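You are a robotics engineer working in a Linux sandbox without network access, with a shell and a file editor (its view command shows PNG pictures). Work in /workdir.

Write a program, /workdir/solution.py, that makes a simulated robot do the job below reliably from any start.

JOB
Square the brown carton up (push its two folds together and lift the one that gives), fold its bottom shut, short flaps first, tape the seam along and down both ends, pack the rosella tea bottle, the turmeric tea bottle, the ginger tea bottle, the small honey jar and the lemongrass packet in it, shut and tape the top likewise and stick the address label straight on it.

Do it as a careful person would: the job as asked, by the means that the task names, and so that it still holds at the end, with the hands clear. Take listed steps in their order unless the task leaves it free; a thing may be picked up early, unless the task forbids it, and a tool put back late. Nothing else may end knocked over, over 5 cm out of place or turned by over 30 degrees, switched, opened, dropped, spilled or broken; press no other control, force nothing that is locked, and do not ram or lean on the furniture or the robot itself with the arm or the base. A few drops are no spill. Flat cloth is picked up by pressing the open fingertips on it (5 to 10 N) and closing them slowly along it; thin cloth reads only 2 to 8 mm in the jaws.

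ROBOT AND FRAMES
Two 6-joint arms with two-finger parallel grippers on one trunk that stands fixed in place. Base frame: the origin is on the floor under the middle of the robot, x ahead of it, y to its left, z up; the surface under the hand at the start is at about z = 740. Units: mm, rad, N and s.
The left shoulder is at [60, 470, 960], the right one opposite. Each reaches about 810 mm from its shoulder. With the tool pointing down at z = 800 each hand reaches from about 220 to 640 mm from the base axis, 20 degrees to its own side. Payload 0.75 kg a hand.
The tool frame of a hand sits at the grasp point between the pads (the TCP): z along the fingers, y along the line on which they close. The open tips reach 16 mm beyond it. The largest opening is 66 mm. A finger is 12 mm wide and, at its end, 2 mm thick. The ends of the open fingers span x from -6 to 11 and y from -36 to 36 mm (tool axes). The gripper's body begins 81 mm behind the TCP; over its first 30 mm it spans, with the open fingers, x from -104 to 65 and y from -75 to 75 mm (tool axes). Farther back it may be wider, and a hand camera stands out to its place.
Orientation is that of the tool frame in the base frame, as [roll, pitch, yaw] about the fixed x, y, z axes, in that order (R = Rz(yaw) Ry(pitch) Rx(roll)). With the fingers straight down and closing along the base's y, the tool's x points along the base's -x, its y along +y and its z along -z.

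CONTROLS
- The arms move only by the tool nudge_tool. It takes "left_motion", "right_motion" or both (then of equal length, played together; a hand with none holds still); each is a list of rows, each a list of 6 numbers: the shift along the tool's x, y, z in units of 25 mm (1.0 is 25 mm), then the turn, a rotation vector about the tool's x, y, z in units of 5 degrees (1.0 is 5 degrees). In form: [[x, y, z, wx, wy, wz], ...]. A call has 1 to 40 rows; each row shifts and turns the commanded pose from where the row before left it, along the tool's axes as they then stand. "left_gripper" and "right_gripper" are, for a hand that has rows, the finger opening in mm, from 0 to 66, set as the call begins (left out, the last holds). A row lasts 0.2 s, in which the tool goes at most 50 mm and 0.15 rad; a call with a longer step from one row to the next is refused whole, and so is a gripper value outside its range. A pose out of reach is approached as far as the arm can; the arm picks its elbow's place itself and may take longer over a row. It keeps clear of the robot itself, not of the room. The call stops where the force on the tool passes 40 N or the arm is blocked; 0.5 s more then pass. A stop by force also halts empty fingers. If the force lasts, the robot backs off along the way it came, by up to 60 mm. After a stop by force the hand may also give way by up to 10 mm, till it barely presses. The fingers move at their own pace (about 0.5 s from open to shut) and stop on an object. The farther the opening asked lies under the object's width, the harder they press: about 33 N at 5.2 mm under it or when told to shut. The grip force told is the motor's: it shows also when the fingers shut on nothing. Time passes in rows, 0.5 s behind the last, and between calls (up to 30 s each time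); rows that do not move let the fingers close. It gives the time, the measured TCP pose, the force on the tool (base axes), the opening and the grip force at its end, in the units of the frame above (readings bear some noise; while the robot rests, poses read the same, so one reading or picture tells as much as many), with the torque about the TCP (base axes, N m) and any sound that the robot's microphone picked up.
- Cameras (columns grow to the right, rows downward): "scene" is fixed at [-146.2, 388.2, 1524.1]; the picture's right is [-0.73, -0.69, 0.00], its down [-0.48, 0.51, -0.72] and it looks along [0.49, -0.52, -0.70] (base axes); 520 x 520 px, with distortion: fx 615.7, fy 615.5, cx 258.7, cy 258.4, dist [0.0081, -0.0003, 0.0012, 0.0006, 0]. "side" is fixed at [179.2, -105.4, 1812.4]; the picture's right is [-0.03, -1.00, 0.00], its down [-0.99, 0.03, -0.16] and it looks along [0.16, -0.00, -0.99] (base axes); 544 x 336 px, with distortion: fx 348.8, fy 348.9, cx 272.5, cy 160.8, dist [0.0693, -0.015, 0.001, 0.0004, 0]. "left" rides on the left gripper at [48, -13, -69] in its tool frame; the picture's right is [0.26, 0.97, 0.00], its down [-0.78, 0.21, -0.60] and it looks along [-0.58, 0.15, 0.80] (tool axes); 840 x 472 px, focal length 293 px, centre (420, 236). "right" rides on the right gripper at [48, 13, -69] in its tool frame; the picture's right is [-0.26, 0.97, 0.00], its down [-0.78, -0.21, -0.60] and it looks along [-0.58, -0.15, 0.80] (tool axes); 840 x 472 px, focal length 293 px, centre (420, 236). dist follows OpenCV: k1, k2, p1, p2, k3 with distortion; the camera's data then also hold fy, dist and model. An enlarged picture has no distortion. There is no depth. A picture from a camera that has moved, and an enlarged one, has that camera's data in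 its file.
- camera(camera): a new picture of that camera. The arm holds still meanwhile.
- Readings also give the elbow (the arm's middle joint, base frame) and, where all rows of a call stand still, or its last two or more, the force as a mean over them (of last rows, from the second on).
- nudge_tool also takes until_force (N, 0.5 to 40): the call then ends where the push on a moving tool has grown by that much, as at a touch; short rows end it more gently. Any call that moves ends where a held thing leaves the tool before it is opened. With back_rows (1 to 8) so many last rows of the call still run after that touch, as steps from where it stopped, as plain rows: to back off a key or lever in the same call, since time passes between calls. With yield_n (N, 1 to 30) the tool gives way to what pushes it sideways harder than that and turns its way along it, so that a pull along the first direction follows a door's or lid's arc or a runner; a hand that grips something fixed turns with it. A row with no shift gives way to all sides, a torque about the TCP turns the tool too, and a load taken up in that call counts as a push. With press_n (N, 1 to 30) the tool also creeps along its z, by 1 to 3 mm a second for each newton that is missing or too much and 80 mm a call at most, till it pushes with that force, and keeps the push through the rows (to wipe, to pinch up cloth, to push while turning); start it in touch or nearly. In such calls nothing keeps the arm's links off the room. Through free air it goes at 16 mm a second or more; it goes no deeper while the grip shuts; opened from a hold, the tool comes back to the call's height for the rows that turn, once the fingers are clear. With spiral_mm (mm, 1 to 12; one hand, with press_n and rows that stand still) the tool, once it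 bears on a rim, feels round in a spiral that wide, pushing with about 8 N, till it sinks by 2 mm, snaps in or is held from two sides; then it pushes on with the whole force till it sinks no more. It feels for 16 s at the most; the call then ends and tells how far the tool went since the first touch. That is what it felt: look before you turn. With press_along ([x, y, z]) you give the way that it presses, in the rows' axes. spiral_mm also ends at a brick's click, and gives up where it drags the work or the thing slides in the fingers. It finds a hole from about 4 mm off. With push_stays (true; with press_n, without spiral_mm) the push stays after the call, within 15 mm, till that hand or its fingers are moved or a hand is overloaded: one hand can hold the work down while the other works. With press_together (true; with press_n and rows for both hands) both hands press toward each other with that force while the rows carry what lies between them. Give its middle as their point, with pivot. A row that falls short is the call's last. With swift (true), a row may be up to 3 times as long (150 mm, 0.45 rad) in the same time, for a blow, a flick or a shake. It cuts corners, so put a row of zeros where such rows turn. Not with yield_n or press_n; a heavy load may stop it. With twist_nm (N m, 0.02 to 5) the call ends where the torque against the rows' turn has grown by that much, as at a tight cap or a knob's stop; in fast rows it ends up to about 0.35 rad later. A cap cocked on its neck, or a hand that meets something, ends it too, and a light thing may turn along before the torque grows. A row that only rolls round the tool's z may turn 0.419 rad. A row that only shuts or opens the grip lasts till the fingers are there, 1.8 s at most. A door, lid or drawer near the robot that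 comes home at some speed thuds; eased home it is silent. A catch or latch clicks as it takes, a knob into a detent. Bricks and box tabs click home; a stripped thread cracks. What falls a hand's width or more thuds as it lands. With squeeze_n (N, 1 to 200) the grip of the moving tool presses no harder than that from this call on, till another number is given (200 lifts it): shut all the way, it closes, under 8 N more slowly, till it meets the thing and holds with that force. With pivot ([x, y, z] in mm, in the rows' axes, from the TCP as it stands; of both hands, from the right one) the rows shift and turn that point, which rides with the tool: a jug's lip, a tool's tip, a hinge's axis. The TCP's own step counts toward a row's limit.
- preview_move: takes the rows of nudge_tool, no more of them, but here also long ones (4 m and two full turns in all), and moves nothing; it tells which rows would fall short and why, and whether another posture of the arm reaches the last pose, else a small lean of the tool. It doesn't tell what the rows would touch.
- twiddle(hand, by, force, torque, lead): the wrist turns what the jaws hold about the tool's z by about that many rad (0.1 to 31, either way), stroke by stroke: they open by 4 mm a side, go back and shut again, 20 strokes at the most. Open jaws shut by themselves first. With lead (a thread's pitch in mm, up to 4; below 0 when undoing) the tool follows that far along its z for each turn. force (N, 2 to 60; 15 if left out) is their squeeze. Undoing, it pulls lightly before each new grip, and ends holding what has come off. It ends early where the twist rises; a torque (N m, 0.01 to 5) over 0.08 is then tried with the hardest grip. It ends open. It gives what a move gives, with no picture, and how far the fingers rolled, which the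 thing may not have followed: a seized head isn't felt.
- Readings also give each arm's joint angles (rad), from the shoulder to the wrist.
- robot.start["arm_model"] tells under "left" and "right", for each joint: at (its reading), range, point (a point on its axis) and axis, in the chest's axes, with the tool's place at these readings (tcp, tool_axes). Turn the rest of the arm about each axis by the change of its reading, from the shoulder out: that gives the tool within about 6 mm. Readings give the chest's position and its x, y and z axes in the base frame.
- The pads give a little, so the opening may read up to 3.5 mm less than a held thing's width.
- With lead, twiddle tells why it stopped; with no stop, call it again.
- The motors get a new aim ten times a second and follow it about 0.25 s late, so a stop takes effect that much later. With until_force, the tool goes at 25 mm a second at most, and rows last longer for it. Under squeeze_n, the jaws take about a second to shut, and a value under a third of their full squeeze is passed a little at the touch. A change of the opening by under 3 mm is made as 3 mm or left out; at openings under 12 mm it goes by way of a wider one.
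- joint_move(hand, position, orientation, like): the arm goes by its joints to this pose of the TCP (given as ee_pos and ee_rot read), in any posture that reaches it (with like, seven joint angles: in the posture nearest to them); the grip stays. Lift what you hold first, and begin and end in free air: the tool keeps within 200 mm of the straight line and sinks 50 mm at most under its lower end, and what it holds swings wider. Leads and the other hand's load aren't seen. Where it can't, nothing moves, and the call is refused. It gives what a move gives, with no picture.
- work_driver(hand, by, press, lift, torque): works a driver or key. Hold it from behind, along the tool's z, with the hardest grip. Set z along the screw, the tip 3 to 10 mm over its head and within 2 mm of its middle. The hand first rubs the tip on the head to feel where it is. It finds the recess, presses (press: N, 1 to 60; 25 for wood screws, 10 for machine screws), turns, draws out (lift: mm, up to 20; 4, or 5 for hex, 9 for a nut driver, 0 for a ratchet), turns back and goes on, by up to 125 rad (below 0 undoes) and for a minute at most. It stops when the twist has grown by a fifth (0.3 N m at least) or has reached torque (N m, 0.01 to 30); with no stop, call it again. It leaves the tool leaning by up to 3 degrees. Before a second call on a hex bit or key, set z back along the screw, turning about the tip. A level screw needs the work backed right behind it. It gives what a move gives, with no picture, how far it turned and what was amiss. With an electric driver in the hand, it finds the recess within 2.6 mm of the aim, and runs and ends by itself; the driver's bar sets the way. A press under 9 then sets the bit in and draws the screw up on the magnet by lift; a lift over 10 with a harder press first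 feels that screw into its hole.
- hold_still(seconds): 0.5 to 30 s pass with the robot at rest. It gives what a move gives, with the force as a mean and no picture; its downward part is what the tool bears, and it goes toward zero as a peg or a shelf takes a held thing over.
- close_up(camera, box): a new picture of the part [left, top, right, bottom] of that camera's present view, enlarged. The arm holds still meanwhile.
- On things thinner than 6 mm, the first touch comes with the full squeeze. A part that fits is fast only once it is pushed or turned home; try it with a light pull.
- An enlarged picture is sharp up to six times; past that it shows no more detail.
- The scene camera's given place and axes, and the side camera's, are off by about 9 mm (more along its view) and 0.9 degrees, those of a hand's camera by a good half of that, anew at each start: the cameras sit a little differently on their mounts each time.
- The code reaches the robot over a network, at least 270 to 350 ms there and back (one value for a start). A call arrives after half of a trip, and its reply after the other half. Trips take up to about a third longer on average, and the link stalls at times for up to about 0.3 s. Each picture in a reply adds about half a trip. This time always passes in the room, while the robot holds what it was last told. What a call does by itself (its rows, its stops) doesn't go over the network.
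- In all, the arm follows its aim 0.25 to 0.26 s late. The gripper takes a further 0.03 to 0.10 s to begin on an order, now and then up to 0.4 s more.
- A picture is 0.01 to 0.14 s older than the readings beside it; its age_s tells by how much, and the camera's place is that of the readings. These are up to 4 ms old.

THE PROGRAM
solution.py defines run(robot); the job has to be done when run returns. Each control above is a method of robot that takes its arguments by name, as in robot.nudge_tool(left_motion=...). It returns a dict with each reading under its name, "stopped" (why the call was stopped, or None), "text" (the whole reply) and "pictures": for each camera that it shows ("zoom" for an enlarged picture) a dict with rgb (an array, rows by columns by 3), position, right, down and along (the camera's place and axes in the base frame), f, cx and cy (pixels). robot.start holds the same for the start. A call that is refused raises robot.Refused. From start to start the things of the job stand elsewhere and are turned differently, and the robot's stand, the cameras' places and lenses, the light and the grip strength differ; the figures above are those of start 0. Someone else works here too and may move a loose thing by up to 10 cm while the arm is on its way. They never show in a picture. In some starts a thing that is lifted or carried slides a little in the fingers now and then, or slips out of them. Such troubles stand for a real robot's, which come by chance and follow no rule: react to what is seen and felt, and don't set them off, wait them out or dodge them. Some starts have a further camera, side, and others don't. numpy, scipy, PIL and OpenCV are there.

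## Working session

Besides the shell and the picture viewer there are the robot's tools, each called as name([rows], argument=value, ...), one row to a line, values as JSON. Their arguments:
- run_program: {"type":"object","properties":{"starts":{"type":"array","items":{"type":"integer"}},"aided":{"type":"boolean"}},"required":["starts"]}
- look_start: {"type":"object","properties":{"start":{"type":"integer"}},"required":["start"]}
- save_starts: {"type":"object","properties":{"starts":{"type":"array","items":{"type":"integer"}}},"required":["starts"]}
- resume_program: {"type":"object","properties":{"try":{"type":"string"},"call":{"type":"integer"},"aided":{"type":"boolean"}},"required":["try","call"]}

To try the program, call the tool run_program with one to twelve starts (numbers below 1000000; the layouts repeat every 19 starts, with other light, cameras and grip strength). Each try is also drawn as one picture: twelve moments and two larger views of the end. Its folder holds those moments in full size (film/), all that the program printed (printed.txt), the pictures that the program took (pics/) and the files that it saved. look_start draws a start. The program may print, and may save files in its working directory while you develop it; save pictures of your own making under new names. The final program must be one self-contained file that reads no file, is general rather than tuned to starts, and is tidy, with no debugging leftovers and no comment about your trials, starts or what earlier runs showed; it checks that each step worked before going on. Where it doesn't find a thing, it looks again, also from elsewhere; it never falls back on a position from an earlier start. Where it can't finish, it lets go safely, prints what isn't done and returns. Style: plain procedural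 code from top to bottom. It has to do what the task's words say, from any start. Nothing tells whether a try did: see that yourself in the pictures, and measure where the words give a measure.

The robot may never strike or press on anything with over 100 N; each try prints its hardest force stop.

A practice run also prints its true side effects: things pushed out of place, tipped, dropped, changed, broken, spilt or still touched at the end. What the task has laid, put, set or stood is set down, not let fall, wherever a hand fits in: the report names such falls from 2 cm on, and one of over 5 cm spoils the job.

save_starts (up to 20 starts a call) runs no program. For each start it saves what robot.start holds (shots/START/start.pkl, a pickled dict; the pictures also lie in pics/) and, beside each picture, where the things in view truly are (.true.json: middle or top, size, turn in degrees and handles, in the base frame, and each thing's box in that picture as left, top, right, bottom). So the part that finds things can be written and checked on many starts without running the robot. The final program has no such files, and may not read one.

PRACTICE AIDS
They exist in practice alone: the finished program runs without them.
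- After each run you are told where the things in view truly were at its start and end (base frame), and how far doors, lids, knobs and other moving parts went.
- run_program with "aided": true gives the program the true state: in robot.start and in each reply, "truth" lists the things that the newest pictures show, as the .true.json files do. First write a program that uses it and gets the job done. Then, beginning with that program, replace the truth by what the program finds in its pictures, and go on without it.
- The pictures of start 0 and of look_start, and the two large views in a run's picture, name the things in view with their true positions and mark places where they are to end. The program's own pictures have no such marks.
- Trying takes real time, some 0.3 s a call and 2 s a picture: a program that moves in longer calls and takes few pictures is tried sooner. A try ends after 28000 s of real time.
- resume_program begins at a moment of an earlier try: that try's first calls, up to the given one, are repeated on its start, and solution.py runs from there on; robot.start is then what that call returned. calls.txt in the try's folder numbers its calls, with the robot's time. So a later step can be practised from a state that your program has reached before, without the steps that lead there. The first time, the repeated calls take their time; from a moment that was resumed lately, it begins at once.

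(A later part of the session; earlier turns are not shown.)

```bash
cd /workdir/dev && cat s1.py s2.py
```

```text
TOUR = {
    "left": [
        (0.68, -0.02, 1.79, 0, 1.37, 0.16), (1.12, 0.3, 0.87, 0.07, 2.04, 0.69), (-0.26, 0.4, 1.69, 0.63, 1.96, -0.51),
        (1.22, 0.1, 0.98, -0.69, 1.53, -2.04), (1.07, 0.07, 2.42, -1.96, 0.99, 0.02), (0.84, 0.75, 0.78, -0.29, 1.87, -1.54),
        (0.96, 0.26, 1.87, -0.58, 0.39, -1.32), (0.68, -0.45, 2.53, 0.41, 0.43, -1.86), (-0.51, -0.35, 2.54, 1.03, 0.96, -2.21),
        (-0.51, 0.25, 2.14, 0.76, 1.8, -2.19), (-0.28, 0.46, 1.74, 1.08, 1.59, -1.65), (0.39, -0.24, 2.44, 1.7, 1.16, -0.75),
        (0.98, 0.13, 2.01, 0.9, 0.49, 0.06), (0.55, -0.77, 2.46, 1.4, 0.55, 0.25), (0.8, 0.26, 2.02, 1.68, 0.51, -0.47),
        (-0.59, -0.4, 2.54, 1.09, 1.65, 0.91), (-0.28, -0.21, 2.68, 1.83, 0.6, 1.63), (1.17, -0.15, 1.43, -0.42, 1.12, 2.44),
        (0.42, 0.66, 0.68, 1.16, 1.83, 1.59)],
    "right": [
        (0.68, -0.02, 1.79, 0, 1.37, 0.16), (1.2, 0.17, 1, -0.45, 1.93, 0.12), (1.07, 0.03, 2.05, -1.82, 0.54, -1.25),
        (1.22, 0.36, 1.58, -0.69, 1.35, -0.95), (-0.3, 0.47, 1.44, 0.62, 1.98, -1.09), (-0.54, -0.68, 2.5, 0.55, 0.89, -1.82),
        (-0.34, -0.64, 1.97, 0.75, 1.42, -2.53), (1.16, 0.24, 0.83, -0.76, 1.53, -1.84), (1.16, 0.46, 0.74, -1.01, 1.97, -1.91),
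        (-0.8, -0.09, 2.57, 1, 1.52, -0.68), (-0.7, -0.08, 2.64, 1.38, 1.49, -0.31), (-0.7, -0.48, 2.26, 1.06, 1.76, 0.57),
        (0.61, 0.37, 1.85, 1.62, 0.62, 0.03), (0.68, -0.51, 2.28, 1.46, 0.35, 0.96), (-0.7, -0.2, 2.5, 0.9, 1.15, 2.37),
        (0.83, -0.58, 2.36, 0.04, 0.78, 1.68), (0.85, 0.11, 2.09, -0.89, 0.34, 2.59), (0.51, -0.62, 2.02, 0.69, 0.76, 1.08),
        (0.09, 0.36, 0.77, 1.4, 1.92, 1.84)],
}
LOOKOUTS = [("right", pose([400, -600, 1020], down(rad(80), rad(-10)))), ("left", pose([330, 130, 1080], down(rad(-50), rad(-10)))),
            ("right", pose([330, -170, 1130], down(rad(50), rad(10)))), ("left", pose([400, 300, 1040], down(rad(-20), rad(-15))))]


def views_of(point, radius, hands=SHOULDER):
    return [close_view(camera, point, radius) for camera in G["fixed"]] + [picture(hand) for hand in hands]


def calibrate():
    """Show the hands' cameras the table from many postures and correct the arms' readings by them."""
    furnish(175, 560)
    G["room"]["unknown"] = [solid(np.eye(4), (0, 900), (-900, 600), (TABLE, 870))]
    for hand in SHOULDER if tool("left")[1, 3] < -tool("right")[1, 3] else ("right", "left"):
        go(hand, fk(hand, TOUR[hand][0])[0], 66)
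    views = []
    for stop in zip(*TOUR.values()):
        move(*[between(hand, G["aim"][hand], fk(hand, q)[0], 30)[1:] for hand, q in zip(TOUR, stop)], step=36, turn=0.12)
        views += [picture(hand) for hand in SHOULDER]
    go(*LOOKOUTS[0])
    views.append(picture("right"))
    rest()
    for camera in ("scene", "side"):
        try:
            views.append(picture(camera))
            G["fixed"][camera] = views[-1]
        except Trouble:
            pass
    views += views_of([650, -200, 850], 300) + views_of([400, 50, 770], 300, ()) + views_of([380, -400, 750], 300, ())
    agreeing = adjust(views)
    note("calibrated", agreeing, {h: np.degrees(z).round(1) for h, z in G["zero"].items()})  #D
    if agreeing < 300:
        raise Trouble("the cameras' pictures do not agree")
    G["aim"] = {hand: tool(hand) for hand in SHOULDER}
    learn_wood(views)
    find_table(views)
    return views


def sought(finder, what, views):
    """What a finder makes of the views; where it finds nothing, the hands look from elsewhere too."""
    for hand, lookout in LOOKOUTS + [(None, None)]:
        found = finder(views)
        keep(what, views)  #D
        if found is not None:
            rest()
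            return found
        if hand:
            rest(*[h for h in SHOULDER if h != hand])
            go(hand, lookout, 66)
            views = views + [picture(hand)]
    raise Trouble(f"the {what} cannot be seen")


def survey():
    views = calibrate()
    G["goods"] = dict.fromkeys(["jar", "packet", "bottle 1", "bottle 2", "bottle 3"])
    G["gun"], G["label"] = sought(find_gun, "tape gun", views), sought(find_label, "label", views)
    G["flat"] = sought(find_flat, "flat carton", views)
    sought(find_goods, "goods", views)
    del G["room"]["unknown"]
    G["work"] = pose([max(355, G["table"]["near"] + 105), -160, TABLE], Rz(rad(68)))
    fit_frame()  #D


def look_for_goods():
    rest()
    sought(find_goods, "goods", views_of([400, 80, 790], 330))
    audit_goods()  #D


def kind_of(name):
    return GOODS[name.split()[0]]


def good_balls(name):
    """Balls that cover a good, in its own frame."""
    good = kind_of(name)
    r = good["radius"] or 27
    return np.array([(x, 0, z, r) for x in (-good["half"][0] / 2, good["half"][0] / 2) for z in np.linspace(r - 4, good["height"] - r, 4)])


def opening_for(name):
    return min(66, kind_of(name)["width"] + 24)


def grips(hand, name, depth, leans=(0, 12, 24, 36, 48), along=0, T=None):
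    """Poses in which the hand can take a good by its top, the best first."""
    T, solids, found = G["goods"][name] if T is None else T, obstacles(name, "table"), []
    radial = bearing(hand, T[:3, 3])
    for heading in heading_of(T) + np.array([0, math.pi]) if name == "packet" else radial + np.radians(np.arange(-120, 121, 15)):
        for lean in leans:
            P = pose(T[:3, 3] + Rz(heading) @ [along, 0, kind_of(name)["height"] - depth], down(heading, rad(lean)))
            room = room_for(hand, [raised(P, h) for h in (0, 20, 45, 80)], opening_for(name), solids)
            if room > 4:
                found.append((abs(wrapped(heading - radial)) * 2 + lean / 8 - min(room, 18), P))
    return [P for _, P in sorted(found, key=lambda f: f[0])]


def take(hand, name, P):
    """Close on a good after a last look at it; returns the hand's pose in the good's frame."""
    T, good, kind = G["goods"][name], kind_of(name), name.split()[0]
    above = TABLE + good["height"] + 26 - P[2, 3]
    go(hand, raised(P, 80), opening_for(name))
    offset = settle(hand, raised(P, above), (1, 1, 0), 1.5)
    view = picture(hand)
    score, seen = spots_of([view], kind, *(T[:2, 3:] + [-64, 64]), 1)[0]
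    seen = pinned([view], kind, seen)
    shift, turn = seen[:3, 3] - T[:3, 3], wrapped(heading_of(seen) - heading_of(T), math.pi) * (kind == "packet")
    note("last look", name, round(score, 2), shift[:2], round(deg(turn), 1)); keep("last " + name, [view])  #D
    if score < 0.3 or np.linalg.norm(shift) > 7 or abs(turn) > rad(8):
        raise Trouble(f"the {kind} is not where it was")
    T, P = nudged(T, [*shift[:2], deg(turn)]), nudged(T, [*shift[:2], deg(turn)]) @ inv(T) @ P
    mv(hand, [raised(shifted(P, offset), above - 6), shifted(P, offset)], step=6)
    rel(hand, [0, 0, 0], grip=0, rest=6, squeeze_n=22)
    st("took " + name, [hand])  #D
    if abs(gap(hand) - good["width"]) > 6:
        set_grip(hand, opening_for(name))
        raise Trouble(f"the {kind} is not in the jaws")
    return inv(T) @ tool(hand)


def set_down(hand, Q, opening):
    """Lower what the hand holds till it stands, open gently and rise off it."""
    mv(hand, raised(Q, 12), step=12)
    mv(hand, raised(Q, -1.5), step=3)
    st("set", [hand])  #D
    width = gap(hand)
    rel(hand, [0, 0, 0], grip=0, rest=4, squeeze_n=3)
    set_grip(hand, min(66, width + 5))
    set_grip(hand, opening)
    mv(hand, raised(Q, 40), step=8)


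def carry_path(hand, name, P, spot):
    """The lowest free way on which a good, held in pose P, gets to a spot; None if there is none."""
    T, solids, width = G["goods"][name], obstacles(name, "table"), kind_of(name)["width"]
    Q, load = spot @ inv(T) @ P, carried(inv(P) @ T, good_balls(name))
    if room_for(hand, [raised(Q, h) for h in (0, 20, 45, 80)], opening_for(name), solids) < 6:
        return None
    need = min(15, room_for(hand, [P], width, solids, load) - 2, room_for(hand, [Q], width, solids, load) - 2)
    for lift in (30, 90, 135):
        path = between(hand, raised(P, lift), raised(Q, lift), 12)
        if room_for(hand, [raised(P, lift / 2)] + path + [raised(Q, lift / 2)], width, solids, load) > need:
            return path + [Q]
    return None


def transfer_plan(hand, name, spots):
    for P in grips(hand, name, 7)[:12]:
        for spot in spots:
            path = carry_path(hand, name, P, spot)
            if path:
                return P, path, spot
    raise Trouble(f"no way is free for the {name.split()[0]}")


def transfer(hand, name, spots):
    """Stand a good on the first of the spots that the hand can take it to."""
    P, path, spot = transfer_plan(hand, name, spots)
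    note("transfer", name, show_frame(G["goods"][name]), "->", show_frame(spot), "lift", round(path[0][2, 3] - P[2, 3]), "lean", round(deg(math.acos(-P[2, 2]))))  #D
    Q = spot @ take(hand, name, P)
    try:
        rel(hand, [0, 0, path[0][2, 3] - P[2, 3]], step=10)
        mv(hand, path[1:-1], step=15)
        set_down(hand, Q, opening_for(name))
    except Trouble:
        st("trouble", [hand]); audit_goods(True)  #D
        if abs(gap(hand) - kind_of(name)["width"]) < 6:
            withdraw(hand)
            mv(hand, path[0], step=12)
            set_down(hand, P, opening_for(name))
        raise
    stand_good(name, spot)
    mv(hand, raised(Q, 80))
    audit_goods(True)  #D


def free_spots(name, xs, ys, cost, busy):
    """Frames, the cheapest first, in which a good would stand clear of the other things and of the busy balls."""
    solids, T, found = obstacles(name, "table"), G["goods"][name], []
    points = grid(xs, ys, TABLE, 15).reshape(-1, 3)
    for p in points[on_table(points, 45)]:
        column = np.array([(*p[:2], TABLE + z, 44 if name == "packet" else 25) for z in (25, 55, 85)])
        room = distance(column, solids)
        if room > 15 and not in_the_way(name, pose(p), busy, 22 + 22 * (name == "packet")):
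            found.append((cost(p) - min(room, 50), p))
    turns = np.radians([0, 45, -45, 90, -90])
    return [pose(p, Rz(turn) @ T[:3, :3]) for _, p in sorted(found, key=lambda f: f[0])[:40] for turn in turns]


def in_the_way(name, T, busy, margin):
    good = kind_of(name)
    (a, b), r = good["half"], good["radius"]
    return len(busy) > 0 and distance(busy, [solid(T, (-a, a), (-b, b), (0, good["height"] - 0.65 * r), r)]) < margin


def make_room(busy):
    """Stand the goods that are in the way of the coming moves aside."""
    for _ in range(12):
        names = [name for name, T in G["goods"].items() if in_the_way(name, T, busy, 14)]
        if not names:
            return
        name = max(names, key=lambda n: G["goods"][n][1, 3] + 1000 * bool(grips("left", n, 7)))
        start = G["goods"][name][:3, 3]
        try:
            transfer("left", name, free_spots(name, (200, 600), (60, 440), lambda p: 0.08 * np.linalg.norm(p - start), busy))
            if len(names) > 1:
                continue
        except Trouble as why:
            note("TROUBLE", why)  #D
            withdraw("left")
        look_for_goods()
    raise Trouble("the goods cannot be stood aside")


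CORNER = (-6, 0, 16)
# Opening of the tube and tilt of its lowest wall, lean of the left and the right hand (degrees), squeeze (N), share of the way made.
SQUEEZE = ((30, 4, 18, 22, 14, 0.13), (45, 6, 28, 20, 11, 0.33), (60, 6, 40, 20, 8, 0.57), (75, 6, 46, 20, 6, 0.8), (84, 4, 50, 20, 5, 1))
OVERBEND = 134
WALLS, STILTS, UPRIGHT = 131, 207, 138


def folds(opening, tilt):
    """The left and the right fold in the flat carton's frame."""
    a, c = rad(tilt), rad(opening - tilt)
    return np.array([0, 220 * math.cos(a) - 110, 220 * math.sin(a)]), np.array([0, -150 * math.cos(c) - 110, 150 * math.sin(c)])


def fold_hands(F, points, leans, turn):
    """Both hands, fingers shut, with their leading corners at two points of the carton's frame."""
    return [F @ tip_at(p, down(heading, rad(lean)), CORNER) for p, lean, heading in zip(points, leans, (rad(turn - 90), rad(90)))]


def lying_frame(F, shear):
    """The rim's frame of the opened tube that lies in the flat carton's frame F."""
    return F @ pose([-WALLS / 2, 78.5 * math.sin(rad(shear)), 78.5 * math.cos(rad(shear))], Ry(-math.pi / 2))


def tube_balls(B, shear):
    panels = panels_of(B, shear, (0, 0, 0, 0), STILTS)
    return np.array([[*(a + (b - a) * u + (c - a) * v), 3] for a, b, c, _ in panels for u in np.linspace(0, 1, 9) for v in np.linspace(0, 1, 5)])


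def flat_balls(F):
    points = grid((-140, 141), (-260, 111), 8, 20).reshape(-1, 3) + [0, 5, 0]
    return np.c_[at(F, points), np.full(len(points), 6)]


def fixtures():
    return obstacles("table", "flat", "carton", "inside", *GOODS)


def opened_poses(F0, F1, turn):
    """Both hands' poses from the flat carton in F0 to the opened tube in F1."""
    first = fold_hands(F0, ([0, 115, 2], [0, -270, 2]), (12, 22), turn)
    later = [fold_hands(blend(F0, F1, share), folds(opening, tilt), leans, turn) for opening, tilt, *leans, _, share in SQUEEZE]
    return list(zip([raised(T, 60) for T in first], first, *later))


def pinch_pose(B, tilt=0, back=0):
    """The left hand on the free edge of the upper long flap."""
    R = Ry(rad(tilt)) @ axes([0, -math.sin(rad(40)), -math.cos(rad(40))], Y)
    return B @ pose([76.8, 45, 65], R) @ pose([0, 0, -back])


def tipped(B, degrees):
    """The lying tube's frame when it is tipped over its far lower edge."""
    edge = B @ pose([-78.5, 0, -STILTS])
    return edge @ pose([0, 0, 0], Ry(rad(degrees))) @ inv(edge) @ B


def standing_path(B):
    """The tube's frames from tipped up to standing at the work place, with the most room that the left arm's reach allows."""
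    middle, best = pose([0, 0, -WALLS / 2]), (-1000, None)
    first, last, yaw = tipped(B, 25) @ middle, raised(G["work"], STILTS) @ middle, math.atan2(-B[0, 1], B[1, 1])
    for late in (1, 2, 4, 0.5):
        path = []
        for s in np.linspace(0, 1, 13)[1:]:
            tip = rad(25 + 65 * min(1, s * 1.2))
            C = pose(blend(first, last, s)[:3, 3], Rz(yaw + (heading_of(G["work"]) - yaw) * s ** late) @ Ry(tip - math.pi / 2))
            C[2, 3] = TABLE + 141.5 * math.sin(tip) + 78.5 * math.cos(tip) + 18
            wrist = at(pinch_pose(C @ inv(middle)), [0, 0, -HAND]) - SHOULDER["left"]
            C[:2, 3] -= unit(wrist[:2]) * max(0, np.linalg.norm(wrist[:2]) - math.sqrt(594 ** 2 - wrist[2] ** 2))
            path.append(C @ inv(middle))
        room = min(distance(np.vstack([tube_balls(C, 0) for C in path]), fixtures()), room_for("left", [pinch_pose(C) for C in path], 4, fixtures()))
        best = max(best, (min(room, 25), path), key=lambda b: b[0])
    return best


def squaring_plan():
    """Where the flat carton is best opened, where the tube is to end, and how the left hand is turned for it."""
    solids, nearest, ends, starts = fixtures(), max(322, G["table"]["near"] + 95), [], []
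    for x in nearest + np.array([0, 15, 30]):
        for y in range(-290, -209, 10):
            for turn in (0, 15, 30):
                F = pose([x, y, TABLE])
                left, right = opened_poses(F, F, turn)
                room = min(room_for("left", left[-1:], 0, solids), room_for("right", right[-1:], 0, solids),
                           distance(tube_balls(lying_frame(F, OVERBEND - 90), OVERBEND - 90), solids),
                           room_for("left", [pinch_pose(lying_frame(shifted(F, [0, -10, 0]), -4), 25, back) for back in (0, 50)], 36, solids) + 10)
                ends.append((min(room, 20) - turn / 15 - abs(y + 240) / 20 - (x - nearest) / 30, F, turn))
    _, F1, turn = max(ends, key=lambda e: e[0])
    for x in nearest + np.arange(-5, 80, 10):
        for y in range(-250, -69, 10):
            F = pose([x, y, TABLE])
            room = min(flat_room(F, F1, turn), 2 + min(flat_room(shifted(F, d), F1, turn) for d in ([8, -8, 0], [0, 10, 0])))
            starts.append((min(room, 20) - abs(x - F1[0, 3]) / 20 - np.linalg.norm(F[:3, 3] - G["flat"][:3, 3]) / 40, F))
    note("plan", round(max(e[0] for e in ends), 1), round(max(s[0] for s in starts), 1), show_frame(max(starts, key=lambda s: s[0])[1]), show_frame(F1), turn)  #D
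    return max(starts, key=lambda s: s[0])[1], F1, turn


def flat_room(F0, F1, turn):
    solids, (left, right) = fixtures(), opened_poses(F0, F1, turn)
    return min(distance(flat_balls(F0), solids) + 4, room_for("left", left[:4], 0, solids), room_for("right", right[:4], 0, solids))


def drag_path(F, goal):
    """Frames through which the flat carton slides to the goal; it only turns while it slides."""
    solids, best = fixtures(), (-1000, None)
    need = 220 * abs(wrapped(heading_of(goal) - heading_of(F)))
    for dx in range(-90, 91, 30):
        for dy in range(-90, 91, 30):
            via = shifted(blend(F, goal, 0.5), [dx, dy, 0])
            path = [blend(a, b, t) for a, b in ((F, via), (via, goal)) for t in (0.25, 0.5, 0.75, 1)]
            spots = np.array([at(C, [0, -130, 0]) for C in [F] + path])
            length = np.linalg.norm(np.diff(spots, axis=0), axis=1).sum()
            room = min(distance(np.vstack([flat_balls(C) for C in path[1:]]), solids), spots[:, 0].min() - G["table"]["near"] - 70)
            best = max(best, (min(room, 15) - abs(length - need) / 25, path), key=lambda b: b[0])
    return best[1]


def busy_balls(plan):
    """Balls that cover the room which opening the carton, standing it up and working on it take."""
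    F0, F1, turn = plan
    F, B = G["flat"], raised(G["work"], UPRIGHT)
    drag = [] if fit_to_open(F, plan) else drag_path(F, F0)
    left = list(opened_poses(F0 if drag else F, F1, turn)[0]) + [pivot_pose(raised(G["work"], 92), back) for back in (0, 35)]
    balls = [flat_balls(C) for C in drag] + [arm_balls("left", ik("left", T), 0) for T in left]
    balls += [tube_balls(C, 0) for C in standing_path(lying_frame(F1, 0))[1]] + [tube_balls(lying_frame(F1, OVERBEND - 90), OVERBEND - 90)]
    return np.vstack(balls + [[(*at(B, [120, y, -70]), 45) for y in range(-100, 101, 40)]])


def fit_to_open(F, plan):
    _, F1, turn = plan
    return abs(heading_of(F)) < rad(7) and -12 < F[0, 3] - F1[0, 3] < 80 and flat_room(F, F1, turn) > min(8, flat_room(*plan) - 5)


def look_for_flat():
    rest()
    G["flat"] = sought(find_flat, "flat carton", views_of(at(G["flat"], [0, -75, 0]), 300))
    audit_carton("flat")  #D


def drag(goal):
    """Slide the flat carton toward the goal under the right hand's open fingertips."""
    F = G["flat"]
    R = F[:3, :3].T @ down(bearing("right", at(F, [0, -130, 0])))
    go("right", F @ tip_at([0, -130, 60], R), 66)
    mv("right", F @ tip_at([0, -130, 22], R), step=12)
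    mv("right", F @ tip_at([0, -130, 9], R), step=3)
    rel("right", [0, 0, 0], push=[0, 0, -8], rest=3)
    mv("right", [C @ tip_at([0, -130, 9], R) for C in drag_path(F, goal)], push=[0, 0, -8], step=6, turn=0.03)
    st("dragged", ["right"])  #D
    rel("right", [0, 0, 0], rest=2)
    rel("right", [0, 0, 60], step=10)
    G["flat"] = goal
    look_for_flat()


def touch(hand, T, depth):
    """Lower onto the table, which is expected in pose T; returns the pose in which the hand lies on it."""
    mv(hand, raised(T, 14), step=15)
    mv(hand, raised(T, -depth), step=3)
    return raised(T, tool(hand)[2, 3] - T[2, 3])


def open_tube(F1, turn):
    """Push the two folds together, lift the right one, and bend the tube past square so that it stays so."""
    F, R = G["flat"], G["flat"][:3, :3]
    left, right = fold_hands(F, ([0, 115, 0], [0, -270, 0]), (12, 22), turn)
    go("left", raised(left, 60), 0)
    go("right", raised(right, 60), 0)
    left, right = raised(touch("left", left, 4), -2), raised(touch("right", right, 2), 4.5)
    right = shifted(right, settle("right", shifted(right, R @ [0, 5, 0]), tolerance=0.6) + R @ [0, 22, 0])
    mv("right", right, step=3)
    for push in (9, 18):
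        move(left, right, push={"left": R @ [0, -0.85 * push, -7], "right": R @ [0, push, 0]}, rest=2)
    mv("right", shifted(right, R @ [0, 3, 35]), push=R @ [0, 18, 0], step=3)
    st("lifted"); cs()  #D
    offsets = np.array([at(inv(F) @ tool(hand), CORNER) for hand in SHOULDER]) - folds(16.4, 0)
    if abs(offsets[0, 1] - offsets[1, 1] - 4) > 14:
        raise Trouble("the fingertips did not catch the carton's folds")
    for opening, tilt, *leans, push, share in SQUEEZE:
        left, right = fold_hands(blend(F, F1, share), offsets + folds(opening, tilt), leans, turn)
        squeeze = unit(at(left, CORNER) - at(right, CORNER)) * push
        move(left, right, push={"left": -squeeze, "right": squeeze}, step=8, turn=0.04)
        st(opening); cs()  #D
    for opening, push in ((88, [0, 4, -12]), (100, [0, 3, -12]), (115, [0, 2, -11]), (OVERBEND, [0, 0, -9]), (115, [0, 0, -4]), (100, [0, 0, -1]), (88, [0, 0, 0])):
        if opening == 100 and push[1]:
            rel("left", [0, 30, 40], step=10)
            rel("left", [0, 75, 110], step=15)
        mv("right", fold_hands(F1, offsets + folds(opening, 0), (50, 20), turn)[1], push=push, step=8, rest=3 * (opening == OVERBEND))
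        st(opening, ["right"]); cs()  #D
    rel("right", [0, -25, 25], step=8)
    del G["room"]["flat"]
    place_carton(B=lying_frame(shifted(F1, offsets.mean(0) * [1, 1, 0]), -2), shear=-2, flaps=(0, 0, 0, 0), depth=STILTS)


def look_at_carton(span, flap_span=0, hands=SHOULDER):
    """Measure the opened carton anew, in a wider search if it is not where it should be."""
    views, believed = views_of(at(G["carton"]["B"], [0, 0, -50]), 240, hands), dict(G["carton"])
    keep("carton", views)  #D
    for search in (span, 45, 100):
        place_carton(**believed)
        score = fit_carton(views, search, flap_span)
        audit_carton(f"carton {score:.2f}")  #D
        if score > 0.36:
            return G["carton"]["B"]
    raise Trouble("the carton is not seen in the shape that it should have")


def square_up():
    plan = squaring_plan()
    for _ in range(7):
        make_room(busy_balls(plan))
        if not fit_to_open(G["flat"], plan):
            drag(plan[0])
            continue
        try:
            open_tube(*plan[1:])
        except Trouble as why:
            note("TROUBLE", why)  #D
            withdraw(*SHOULDER)
            look_for_flat()
            continue
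        rest("right", "left")
        look_at_carton(25)
        return
    raise Trouble("the carton does not open")


def stand_up():
    """Pinch the upper bottom flap, turn the tube upright and set it on its top flaps at the work place."""
    B, goal = G["carton"]["B"], raised(G["work"], STILTS)
    room, path = standing_path(B)
    note("standing room", round(room, 1))  #D
    go("left", pinch_pose(B, 25, 50), 36)
    mv("left", pinch_pose(B, 25), step=8)
    rel("left", [0, 0, 0], grip=0, rest=8, squeeze_n=6)
    st("pinch", ["left"]); cs()  #D
    mv("left", [pinch_pose(tipped(B, a), 25 - a) for a in (5, 10, 15, 20, 25)], step=8)
    set_grip("left", 0, squeeze_n=200)
    st("tipped", ["left"]); cs()  #D
    if not 0.8 < gap("left") < 7:
        raise Trouble("the flap is not in the jaws")
    G["load"]["left"] = (1.1, [0, 0, 110])
    mv("left", [pinch_pose(C) for C in path], step=12, turn=0.07)
    st("carried", ["left"]); cs()  #D
    aim = goal
    for _ in range(3):
        mv("left", pinch_pose(raised(aim, 10)), step=8)
        mv("left", pinch_pose(raised(aim, -2)), step=4)
        place_carton(B=goal, shear=-3)
        seen = look_at_carton(25, hands=["right"])
        if np.linalg.norm(seen[:2, 3] - goal[:2, 3]) < 6 and turn_between(seen, goal) < rad(2.5):
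            break
        rel("left", [0, 0, 12], step=4)
        aim = goal @ inv(seen) @ aim
    G["load"]["left"] = None
    set_grip("left", 30)
    mv("left", G["aim"]["left"] @ pose([0, 0, -60]), step=10)
    rest("left")
    look_at_carton(12, 15)


def pivot_pose(C, back=0):
    """The left hand's shut fingertips on the axis about which the carton is turned over."""
    return C @ tip_at([78.5 + back, 0, 10], down(rad(205), rad(52)), (2, 0, 15))
```

```bash
cd /workdir/dev && cat find.py see.py dbg.py tail.py
```

```text
GOODS = {
    "jar": {"colour": "gold", "half": (0, 0), "radius": 25, "height": 64, "width": 48, "top": drum((0, 0), 23, (53, 63))},
    "packet": {"colour": "green", "half": (40, 22.5), "radius": 0, "height": 60, "width": 45, "top": block((-40, 40), (-22.5, 22.5), (0, 60))},
    "bottle": {"colour": "white", "half": (0, 0), "radius": 20, "height": 111, "width": 30, "top": drum((0, 0), 15.2, (95, 110.5))},
}
SLOTS = [block(xs, (-41.2, -36.8), (11.5,)) for xs in ((67, 139), (-139, -67))]
GUN = [drum((36, 8.5), 54, (-23, 24.5)), drum((36, 8.5), 36, (26, 26.5)), drum((141.5, -50.5), 12, (-26, 26)), block((-153, -24), (-28, -6), (-14, 14))]
LABEL = block((-57, 57), (-38, 38), (0,))
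WHOLE = ((150, 800), (-780, 480))


def heading_of(T):
    return math.atan2(T[1, 0], T[0, 0])


def wrapped(angle, period=2 * math.pi):
    return (angle + period / 2) % period - period / 2


def find_table(views):
    """The table's near and left edges and the foot of the board behind it."""
    points = grid(*WHOLE, TABLE, 5)
    wood = cv2.medianBlur((chart(views, "wood", points) > 0.4).astype(np.uint8), 7) > 0
    xs, ys = points[:, 0, 0], points[0, :, 1]
    near = np.median(xs[wood[:, (ys > -450) & (ys < 300)].argmax(0)])
    left = np.median(ys[::-1][wood[(xs > near) & (xs < 650), ::-1].argmax(1)])
    behind = ~wood[xs > 520][:, (ys > -330) & (ys < -110)]
    behind[-1] = True
    far = np.percentile(xs[xs > 520][behind.argmax(0)], 30)
    G["table"] = {"near": near, "left": left, "far": far}
    furnish(near, far)


def on_table(points, margin=0):
    x, y, edge = points[..., 0], points[..., 1], G["table"]
    return (x > edge["near"] + margin) & (y < edge["left"] - margin) & ((x < edge["far"] - margin) | (y > 120))


def find_flat(views):
    """The flat carton's frame: under the middle of its lowest wall, x away from the robot, y toward the left fold."""
    points = grid(*WHOLE, TABLE + 10, 2.5)
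    shade = chart(views, "shade", points)
    shade[~on_table(points, 5)] = np.median(shade)
    shapes = [((0, -75), (140, 185), 0), ((103, -40), (36, 2), 1), ((-103, -40), (36, 2), 1)]
    score, F = places(shade, points, shapes, np.radians(np.arange(-70, 71, 1.5)))[0]
    F, edges = refined(views, F, SLOTS, (15, 8, 4))
    note("flat", round(score, 2), round(edges, 2), show_frame(F))  #D
    if score < 0.1 or edges < 0.55:
        return None
    G["room"]["flat"] = [solid(F, (-141, 141), (-260, 110), (0, 12))]
    return F


def find_gun(views):
    """The lying gun's frame: at its middle, x from the handle to the nose."""
    points = grid(WHOLE[0], (-800, -150), TABLE + 50, 2.5)
    shapes = [((36, 8.5), (0, 0), 36), ((-88, -17), (64, 11), 0)]
    score, K = places(chart(views, "blue", points), points, shapes, np.radians(np.arange(0, 360, 2)))[0]
    K, edges = refined(views, shifted(K, [0, 0, 29]), GUN, (5, 5, 4), dark=True)
    note("gun", round(score, 2), round(edges, 2), show_frame(K))  #D
    if score < 0.45:
        return None
    G["room"]["gun"] = [solid(K, (36, 36), (8.5, 8.5), (-29, 0), 40), solid(K, (-6, 78), (-34, 51), (-29, 29)), solid(K, (-18, 90), (-8, 25), (-29, 29)),
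                        solid(K, (20, 52), (-46, 63), (-29, 29)), solid(K, (60, 154), (-63, -15), (-29, 29)), solid(K, (-153, 0), (-29, -5), (-29, 16))]
    return K


def find_label(views):
    """The frame of the label on its feeder: at its middle, x from its free end into the feeder."""
    points = grid(WHOLE[0], (-250, 480), TABLE + 75, 2.5)
    white = chart(views, "white", points) * on_table(points)
    score, L = places(white, points, [((0, 0), (57, 38), 0)], np.radians(np.arange(-80, 81, 2)))[0]
    L, edges = refined(views, shifted(L, [0, 0, 75]), [LABEL], (5, 5, 3), dark=True)
    note("label", round(score, 2), round(edges, 2), show_frame(L))  #D
    if score < 0.5:
        return None
    G["room"]["feeder"] = [solid(L, (-33, 85), (-60, 60), (-75, 0))]
    G["room"]["label"] = [solid(L, (-57, 0), (-38, 38), (-2, 0))]
    return L


def spots_of(views, kind, xs, ys, number):
    """The likeliest places (score, frame) of a kind of goods, by the colour of its top."""
    good = GOODS[kind]
    points = grid(xs, ys, TABLE + good["height"] - 5, 2)
    values = chart(views, good["colour"], points)
    if kind == "packet":
        return places(values, points, [((0, 0), good["half"], 0)], np.radians(np.arange(0, 180, 5)), number)
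    return places(values, points, [((0, 0), (0, 0), good["top"][0, 0])], number=number)


def pinned(views, kind, T, span=4):
    return refined(views, T, [GOODS[kind]["top"]], (span, span, 6) if kind == "packet" else (span, span))[0]


def stand_good(name, T):
    good = GOODS[name.split()[0]]
    (a, b), r = good["half"], good["radius"]
    G["goods"][name] = T
    G["room"][name] = [solid(T, (-a, a), (-b, b), (0, good["height"] - 0.65 * r), r)]


def find_goods(views):
    """The frames of the goods that are still to be packed, if all of them are seen."""
    taken, complete = [], True
    for kind in ("bottle", "jar", "packet"):
        names = [name for name in G["goods"] if name.startswith(kind)]
        spots = spots_of(views, kind, (G["table"]["near"] - 20, 720), (-330, G["table"]["left"] + 20), 8) if names else []
        note(kind, [round(s, 2) for s, T in spots[:len(names) + 2]])  #D
        for name in names:
            fair = [T for score, T in spots if score > 0.42 and on_table(T[:3, 3]) and all(np.linalg.norm(T[:3, 3] - p) > 34 for p in taken)
                    and distance(np.array([[*T[:2, 3], TABLE + 30, 0]]), G["room"].get("gun", []) + G["room"].get("feeder", []) + G["room"].get("inside", [])) > 8]
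            complete = complete and bool(fair)
            if fair:
                taken.append(fair[0][:3, 3])
                stand_good(name, pinned(views, kind, fair[0]))
    return G["goods"] if complete else None


def panels_of(B, shear, flaps, depth):
    """The four walls and four upper flaps (+x, -x, +y, -y; degrees inward) of the carton whose rim has the frame B."""
    walls, leaves = [], []
    for ends, angle, drop in zip((((1, -1), (1, 1)), ((-1, 1), (-1, -1)), ((1, 1), (-1, 1)), ((-1, -1), (1, -1))), np.radians(flaps), (0, 0, 3.5, 3.5)):
        a, b = (np.array([78.5 * sx * math.cos(rad(shear)), 113.5 * sy + 78.5 * sx * math.sin(rad(shear)), -drop]) for sx, sy in ends)
        walls.append(at(B, [a, b, a - Z * (depth - drop), b - Z * (depth - drop)]))
        along = unit(b - a)
        inward = np.cross(Z, along)
        lift = (inward * (1 - math.cos(angle)) + Z * math.sin(angle)) * 1.75
        a, b, leaf = a + 4 * along + lift, b - 4 * along + lift, 75 * (Z * math.cos(angle) + inward * math.sin(angle))
        leaves.append(at(B, [a, b, a + leaf, b + leaf]))
    return walls + leaves


def place_carton(**state):
    carton = G.setdefault("carton", {})
    carton.update(state)
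    G["room"]["carton"] = []
    for a, b, c, _ in panels_of(**carton):
        frame = pose(a, axes(np.cross(b - a, c - a), b - a))
        G["room"]["carton"].append(solid(frame, (0, np.linalg.norm(b - a)), (0, np.linalg.norm(c - a)), (0, 0), 2))
    G["room"]["inside"] = [solid(carton["B"], (-78, 78), (-113, 113), (-carton["depth"], -60))]


def fit_carton(views, span, flap_span):
    """Refine the carton's place, shear and flaps; returns how well its edges agree with the views."""
    B, shear, flaps, depth = (G["carton"][key] for key in ("B", "shear", "flaps", "depth"))
    flaps = np.array(flaps, float)

    def body(x):
        return panels_of(nudged(B, x), shear + x[3], flaps, depth)

    x, score = fit(views, lambda x: body(x)[:8 if flap_span == 0 else 4], (span, span, span / 2.5, 4), body)
    B, shear = nudged(B, x), shear + x[3]
    for i in range(4 if flap_span else 0):
        def leaves(x):
            return panels_of(B, shear, flaps + np.eye(4)[i] * x[0], depth)

        turn, edges = fit(views, lambda x: [leaves(x)[4 + i]], (flap_span,), leaves)
        flaps[i] += turn[0] if edges > 0.35 else 0
    x, score = fit(views, body, (4, 4, 2, 2), body)
    place_carton(B=nudged(B, x), shear=shear + x[3], flaps=flaps)
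    return score


def tint(view):
    """Log brightness and two log colour ratios of each pixel, less those of the table's wood."""
    c = np.log(view["rgb"].astype(np.float32) + 4)
    return np.dstack([c[..., 1], c[..., 1] - c[..., 0], c[..., 2] - c[..., 1]]) - G["wood"].get(view["camera"], 0)


def sampled(view, image, points):
    """The image's values at a 2-D array of points; NaN outside of it."""
    uv = project(view, points).astype(np.float32)
    return cv2.remap(image, uv[..., 0], uv[..., 1], cv2.INTER_LINEAR, borderValue=(math.nan,) * 3)


def grid(xs, ys, z, mm):
    x, y = np.meshgrid(np.arange(*xs, mm), np.arange(*ys, mm), indexing="ij")
    return np.dstack([x, y, np.full(x.shape, float(z))])


def learn_wood(views):
    points, found = grid((280, 700), (-500, 330), TABLE, 10), {}
    for view in views:
        c = sampled(view, tint(view), points)
        found.setdefault(view["camera"], []).append(c[c[..., 0] > 4.3])
    G["wood"] = {camera: np.median(np.vstack(c), 0) for camera, c in found.items()}


def ramp(value, none, full):
    return np.clip((value - none) / (full - none), 0, 1)


COLOURS = {
    "wood": lambda l, a, b: ramp(np.hypot(a + 0.02, b), 0.16, 0.08) * ramp(l, -0.8, -0.6),
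    "shade": lambda l, a, b: ramp(l, 0.1, -0.7),
    "white": lambda l, a, b: ramp(l, -0.1, 0.15) * ramp(b, 0.12, 0.22) * ramp(a, 0.36, 0.28),
    "gold": lambda l, a, b: ramp(b, -0.15, -0.4) * ramp(a, -0.4, -0.25) * ramp(a, 0.25, 0.15),
    "green": lambda l, a, b: ramp(a - 0.5 * np.maximum(b, 0), 0.1, 0.25) * ramp(b, 0.4, 0.3),
    "blue": lambda l, a, b: ramp(b, 0.42, 0.55) * ramp(a, 0.25, 0.35),
}


def is_robot(c):
    return (c[..., 0] < -0.55) & (np.hypot(c[..., 1] - 0.15, c[..., 2] - 0.35) < 0.25)


def chart(views, colour, points):
    """How much the points of a level plane show that colour, over all views in which no arm hides them."""
    total, weights = 0, 1e-4
    for view in views:
        c = sampled(view, tint(view), points)
        ray = view["T"][:3, 3] - points
        weight = np.isfinite(c[..., 0]) * np.where(is_robot(c), 0.1, 1) * ray[..., 2] ** 2 / (ray ** 2).sum(-1)
        total, weights = total + weight * COLOURS[colour](*np.nan_to_num(c).transpose(2, 0, 1)), weights + weight
    return (total / weights).astype(np.float32)


def beyond(u, v, centre, half, radius=0):
    """How far points lie outside of a rectangle with rounded corners; below 0 inside."""
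    du, dv = np.abs(u - centre[0]) - half[0], np.abs(v - centre[1]) - half[1]
    return np.hypot(np.maximum(du, 0), np.maximum(dv, 0)) + np.minimum(np.maximum(du, dv), 0) - radius


def places(values, points, shapes, yaws=(0,), number=1):
    """The best places (score, frame) for shapes that are high in a chart and low round it."""
    mm = points[1, 0, 0] - points[0, 0, 0]
    n = int(max(math.hypot(*np.abs(c) + h) + r + 12 for c, h, r in shapes) / mm)
    x, y = np.mgrid[-n:n + 1, -n:n + 1] * mm
    scores = []
    for yaw in yaws:
        u, v = x * math.cos(yaw) + y * math.sin(yaw), y * math.cos(yaw) - x * math.sin(yaw)
        kernel = 0
        for shape in shapes:
            d = beyond(u, v, *shape)
            inner, outer = (d < 0) & (d > -25), (d > 2) & (d < 12)
            kernel = kernel + (inner / inner.sum() - outer / outer.sum()) / len(shapes)
        scores.append(cv2.filter2D(values, -1, kernel, borderType=cv2.BORDER_REPLICATE))
    score, turn, found = np.max(scores, 0), np.argmax(scores, 0), []
    for _ in range(number):
        i = np.unravel_index(score.argmax(), score.shape)
        found.append((float(score[i]), pose([*points[i][:2], TABLE], Rz(yaws[turn[i]]))))
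        score[np.linalg.norm(points - points[i], axis=-1) < 32] = 0
    return found


def block(xs, ys, zs):
    return np.array([[x, y, z] for x in xs for y in ys for z in zs], float)


def drum(centre, radius, zs):
    a = np.arange(24) * math.pi / 12
    return np.vstack([np.c_[centre[0] + radius * np.cos(a), centre[1] + radius * np.sin(a), np.full(24, z)] for z in zs])


def nudged(T, x):
    """The frame shifted on the table and turned about the upright (degrees)."""
    return pose(T[:3, 3] + [x[0], x[1], 0], Rz(rad(x[2]) if len(x) > 2 else 0) @ T[:3, :3])


def hidden(eye, points, panels):
    """Which points lie behind one of the panels (rectangles given by their corners)."""
    out = np.zeros(len(points), bool)
    for a, b, c, _ in panels:
        normal = unit(np.cross(b - a, c - a))
        t = ((a - eye) @ normal) / ((points - eye) @ normal + 1e-9)
        hit = eye + t[:, None] * (points - eye) - a
        u, v = hit @ (b - a) / ((b - a) @ (b - a)), hit @ (c - a) / ((c - a) @ (c - a))
        out |= (t > 0) & ((1 - t) * np.linalg.norm(points - eye, axis=1) > 8) & (np.abs(u - 0.5) < 0.52) & (np.abs(v - 0.5) < 0.52)
    return out


def profiles(view, image, model, x, reach, panels):
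    """Edge strength across the outlines of a model's convex parts, and how its numbers shift them (mm)."""
    eye, first, spots = view["T"][:3, 3], 0, []
    for part in model(x):
        d = (part - eye) @ axes(part.mean(0) - eye, (1, 0.1, 0.01))
        hull = cv2.convexHull((d[:, :2] / np.maximum(d[:, 2:], 1)).astype(np.float32), returnPoints=False)[:, 0]
        for a, b in zip(hull, np.roll(hull, -1)):
            n = math.ceil(np.linalg.norm(part[a] - part[b]) / 8)
            spots += [(first + a, first + b, (k + 0.5) / n) for k in range(n)]
        first += len(part)
    a, b, t = np.array(spots).T
    ends = [(c[a.astype(int)], c[b.astype(int)]) for c in (np.vstack(model(x + d)) for d in [0, *np.eye(len(x)) * 0.1])]
    P, *moved = [A + (B - A) * t[:, None] for A, B in ends]
    along = ends[0][1] - ends[0][0]
    along /= np.linalg.norm(along, axis=1, keepdims=True)
    across = np.cross(along, P - eye)
    across /= np.linalg.norm(across, axis=1, keepdims=True)
    lines = P[:, None] + across[:, None] * np.arange(-reach - 2, reach + 2.1, 0.5)[:, None]
    c = np.mean([sampled(view, image, lines + along[:, None] * s) for s in np.linspace(-3, 3, 7)], 0)
    c = cv2.GaussianBlur(c, (5, 1), 1)
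    strength = np.linalg.norm(c[:, 6:-2] - c[:, 2:-6], axis=-1)
    seen = np.isfinite(strength[:, 2 * reach]) & ~hidden(eye, P, panels)
    shifts = np.array([((M - P) * across).sum(1) / 0.1 for M in moved]).T
    return np.nan_to_num(strength / (strength + 0.12))[seen], shifts[seen]


def fit(views, model, spans, panels=None, dark=False):
    """The numbers, within their spans, that lay a model's outlines on the views' edges, and how well (0 to 1)."""
    x, spans, score = np.zeros(len(spans)), np.array(spans, float), 0
    steps = np.stack(np.meshgrid(*[np.linspace(-1, 1, (41, 21, 13, 7, 5)[len(x) - 1])] * len(x)), -1).reshape(-1, len(x))
    images = [tint(view) for view in views]
    for image in [] if dark else images:
        robot = cv2.erode(is_robot(image).astype(np.uint8), np.ones((5, 5), np.uint8))
        image[cv2.dilate(robot, np.ones((11, 11), np.uint8)) > 0] = math.nan
    for share in (1, 0.4, 0.15, 0.06):
        reach = int(4 + 2.5 * share * spans.max())
        found = [profiles(view, image, model, x, reach, panels(x) if panels else []) for view, image in zip(views, images)]
        strength, shifts = np.vstack([f[0] for f in found]), np.vstack([f[1] for f in found])
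        if len(strength) < 10:
            return x, 0
        blur = max(0.3, share * np.abs(shifts * spans).mean(0).max() * (steps[1] - steps[0]).max())
        index = np.clip(np.rint(2 * (shifts @ (steps * spans * share).T + reach)).astype(int), 0, 4 * reach)
        scores = np.take_along_axis(cv2.GaussianBlur(strength, (6 * int(blur) + 3, 1), blur), index, 1).mean(0)
        x, score = x + steps[scores.argmax()] * spans * share, scores.max()
    return x, score


def sharpest(views, point, number=20):
    """The views that show a point largest."""
    sizes = [view["K"][0, 0] / at(inv(view["T"]), point)[2] for view in views]
    shown = [np.all(np.abs(project(view, point)[::-1] / view["size"] - 0.5) < 0.48) for view in views]
    return [views[i] for i in np.argsort(sizes)[::-1] if shown[i] and sizes[i] > 0][:number]


def refined(views, T, parts, spans, **options):
    views = sharpest(views, at(T, np.vstack(parts).mean(0)))
    if not views:
        return T, 0
    x, score = fit(views, lambda x: [at(nudged(T, x), part) for part in parts], spans, **options)
    return nudged(T, x), score


import time, pickle, json, builtins, copy
_log = open("log.txt", "w")
np.set_printoptions(precision=1, suppress=True, linewidth=220)
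def note(*a):
    builtins.print(*[round(float(x), 2) if isinstance(x, (float, np.floating)) else x for x in a], file=_log, flush=True)
def show_frame(T): return f"({T[0,3]:.0f},{T[1,3]:.0f},{deg(math.atan2(-T[0,1],T[1,1])):.0f})"
REC, KEPT, TRUTH = [], [], {}
G["n"] = 0
def state():
    return copy.deepcopy({k: ({c: {a: b for a, b in w.items() if a not in ("rgb", "truth")} for c, w in v.items()} if k == "fixed" else v) for k, v in G.items() if k not in ("robot", "now", "last")})
_call = call
def call(name, **args):
    if REC and name not in ("camera", "close_up") or REC and REC[-1]["name"] not in ("camera", "close_up"): REC[-1]["G"] = state()
    r = _call(name, **args)
    G["n"] += 1
    REC.append({"name": name, "args": args, "n": G["n"], "reply": {k: v for k, v in r.items() if k not in ("pictures", "text")}})
    for t in r.get("truth", []): TRUTH[t["name"]] = dict(t, n=G["n"])
    return r
_picture = picture
def picture(camera, box=None):
    v = _picture(camera, box); v["file"] = f"{G['n']:03d}_{'zoom' if box else camera}"; return v
def truth(name=None, age=0):
    F, d = G.get("frame", np.eye(4)), {}
    for n, t in TRUTH.items():
        if t["n"] < G["n"] - age: continue
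        d[n] = t = dict(t)
        for k in ("centre", "top"):
            if t.get(k) is not None and np.ndim(t[k]) == 1: t[k] = at(F, t[k]).round(1)
        if t.get("yaw") is not None: t["yaw"] = round(t["yaw"] + deg(math.atan2(F[1, 0], F[0, 0])), 1)
    return d if name is None else d.get(name) or next((t for n, t in d.items() if n.endswith(name)), None)
def keep(tag, views):
    KEPT.append({"tag": tag, "n": G["n"], "views": [{k: v for k, v in w.items() if k != "rgb"} for w in views], "G": state(), "truth": truth(age=6)})
def st(tag="", hands=("left", "right")):
    s = f"{tag} #{G['n']} t={G['now']['time_s']:.0f}"
    for h in hands:
        T = tool(h); s += f" |{h[0]} {T[:3,3].round().astype(int)} e={(T[:3,3]-G['aim'][h][:3,3]).round().astype(int)} F={force(h).round().astype(int)} g={gap(h):.1f}"
    if G["now"].get("heard"): s += f" <{G['now']['heard']}>"
    note(s)
def cs(tag=""):
    d = truth(); s = "   " + tag; c = d.get("brown carton")
    if c: s += f" C={np.array(c['centre']).astype(int)} {c['yaw']:g}/{c['tilt']}"
    for n, t in sorted(d.items()):
        if t.get("now") and abs(t["now"]) > 2 and "back wall" not in n and "carton" in n:
            w = n.split()[2:]; s += " " + w[0][0] + w[1][0] + f"={t['now']:.0f}"
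    note(s)
def _goods(age): return {n: t for n, t in truth(age=age).items() if n.endswith(("bottle", "jar", "packet"))}
def fit_frame():
    if not TRUTH: return
    mine = np.array([T[:2, 3] for T in G["goods"].values()] + [G["label"][:2, 3]])
    a = np.array([t["centre"][:2] for n, t in truth(age=99).items() if n.endswith(("bottle", "jar", "packet", "address label"))], float)
    b = mine[np.linalg.norm(mine - a[:, None], axis=2).argmin(1)]; A, B = a - a.mean(0), b - b.mean(0)
    t = math.atan2((A[:, 0] * B[:, 1] - A[:, 1] * B[:, 0]).sum(), (A * B).sum()); G["frame"] = pose([*b.mean(0), 0], Rz(t)) @ pose([*-a.mean(0), 0])
    g = truth("tape gun", 99)
    note("frame", round(deg(t), 1), b.mean(0) - a.mean(0), "resid", np.linalg.norm(at(G["frame"], np.c_[a, 0 * a[:, 0]])[:, :2] - b, axis=1).max(), {k: int(v) for k, v in G["table"].items()}, "gun", g and (g["centre"][:2] - G["gun"][:2, 3], round(g["yaw"] - deg(heading_of(G["gun"])), 1)))
    audit_carton("flat", 99)
def audit_goods(recent=False):
    mine = np.array([T[:2, 3] for T in G["goods"].values()]).reshape(-1, 2); out = []
    for n, t in _goods(6).items():
        d = np.linalg.norm(mine - t["centre"][:2], axis=1).min() if len(mine) else 99
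        if d > 2.5 or t.get("tilt", 0) > 3:
            if "carton" in G and np.abs(at(inv(G["carton"]["B"]), t["centre"])[:2]).max() < 110 and abs(at(inv(G["carton"]["B"]), t["centre"])[0]) < 78: continue
            out.append(f"{n.split()[0]} {t['centre'].round()} tilt {t.get('tilt')} off {d:.0f}")
    if out: note("   GOODS OFF", *out)
def audit_carton(tag, age=6):
    d = truth(age=age); c = d.get("brown carton")
    if tag == "flat":
        if c: note("   flat off", G["flat"][:2, 3] - c["centre"][:2], round(deg(heading_of(G["flat"])) - c["yaw"] - 90, 1))
        return
    k = G["carton"]; B = k["B"]; s = f"{tag} #{G['n']} {show_frame(B)} shear {k['shear']:.0f} flaps {np.round(k['flaps']).astype(int)}"
    if c:
        g = lambda n: (d.get("brown carton " + n) or {}).get("now")
        th = g("left wall") or g("right wall") or 90; side = 1 if k["depth"] > 200 else -1
        root = at(B, [-76.8 * side * math.cos(rad(k["shear"])), -76.8 * side * math.sin(rad(k["shear"])), -65.5])
        w = "bottom" if side > 0 else "top"
        s += f" | off {root - c['centre']} yaw {deg(wrapped(math.atan2(-B[0,1],B[1,1]) - rad(c['yaw'] + 90), math.pi)):.1f} th {th:.0f} {[g(n + ' ' + w + ' flap') for n in (('back', 'front') if side > 0 else ('front', 'back')) + (('left', 'right') if side > 0 else ('left', 'right'))]}"
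    note(s)


_run = run
def run(robot):
    for t in robot.start.get("truth", []): TRUTH[t["name"]] = dict(t, n=G["n"])
    try:
        _run(robot)
    except Exception:
        import traceback
        note("CRASH", [l.strip()[:150] for l in traceback.format_exc().splitlines() if not set(l) <= set(" ~^") and 'File' not in l][3:], G.get("why"))
    note("END", G["n"], round(G["now"]["time_s"]))
    if REC: REC[-1]["G"] = state()
    pickle.dump(REC, open("rec.pkl", "wb")); pickle.dump(KEPT, open("kept.pkl", "wb"))
```

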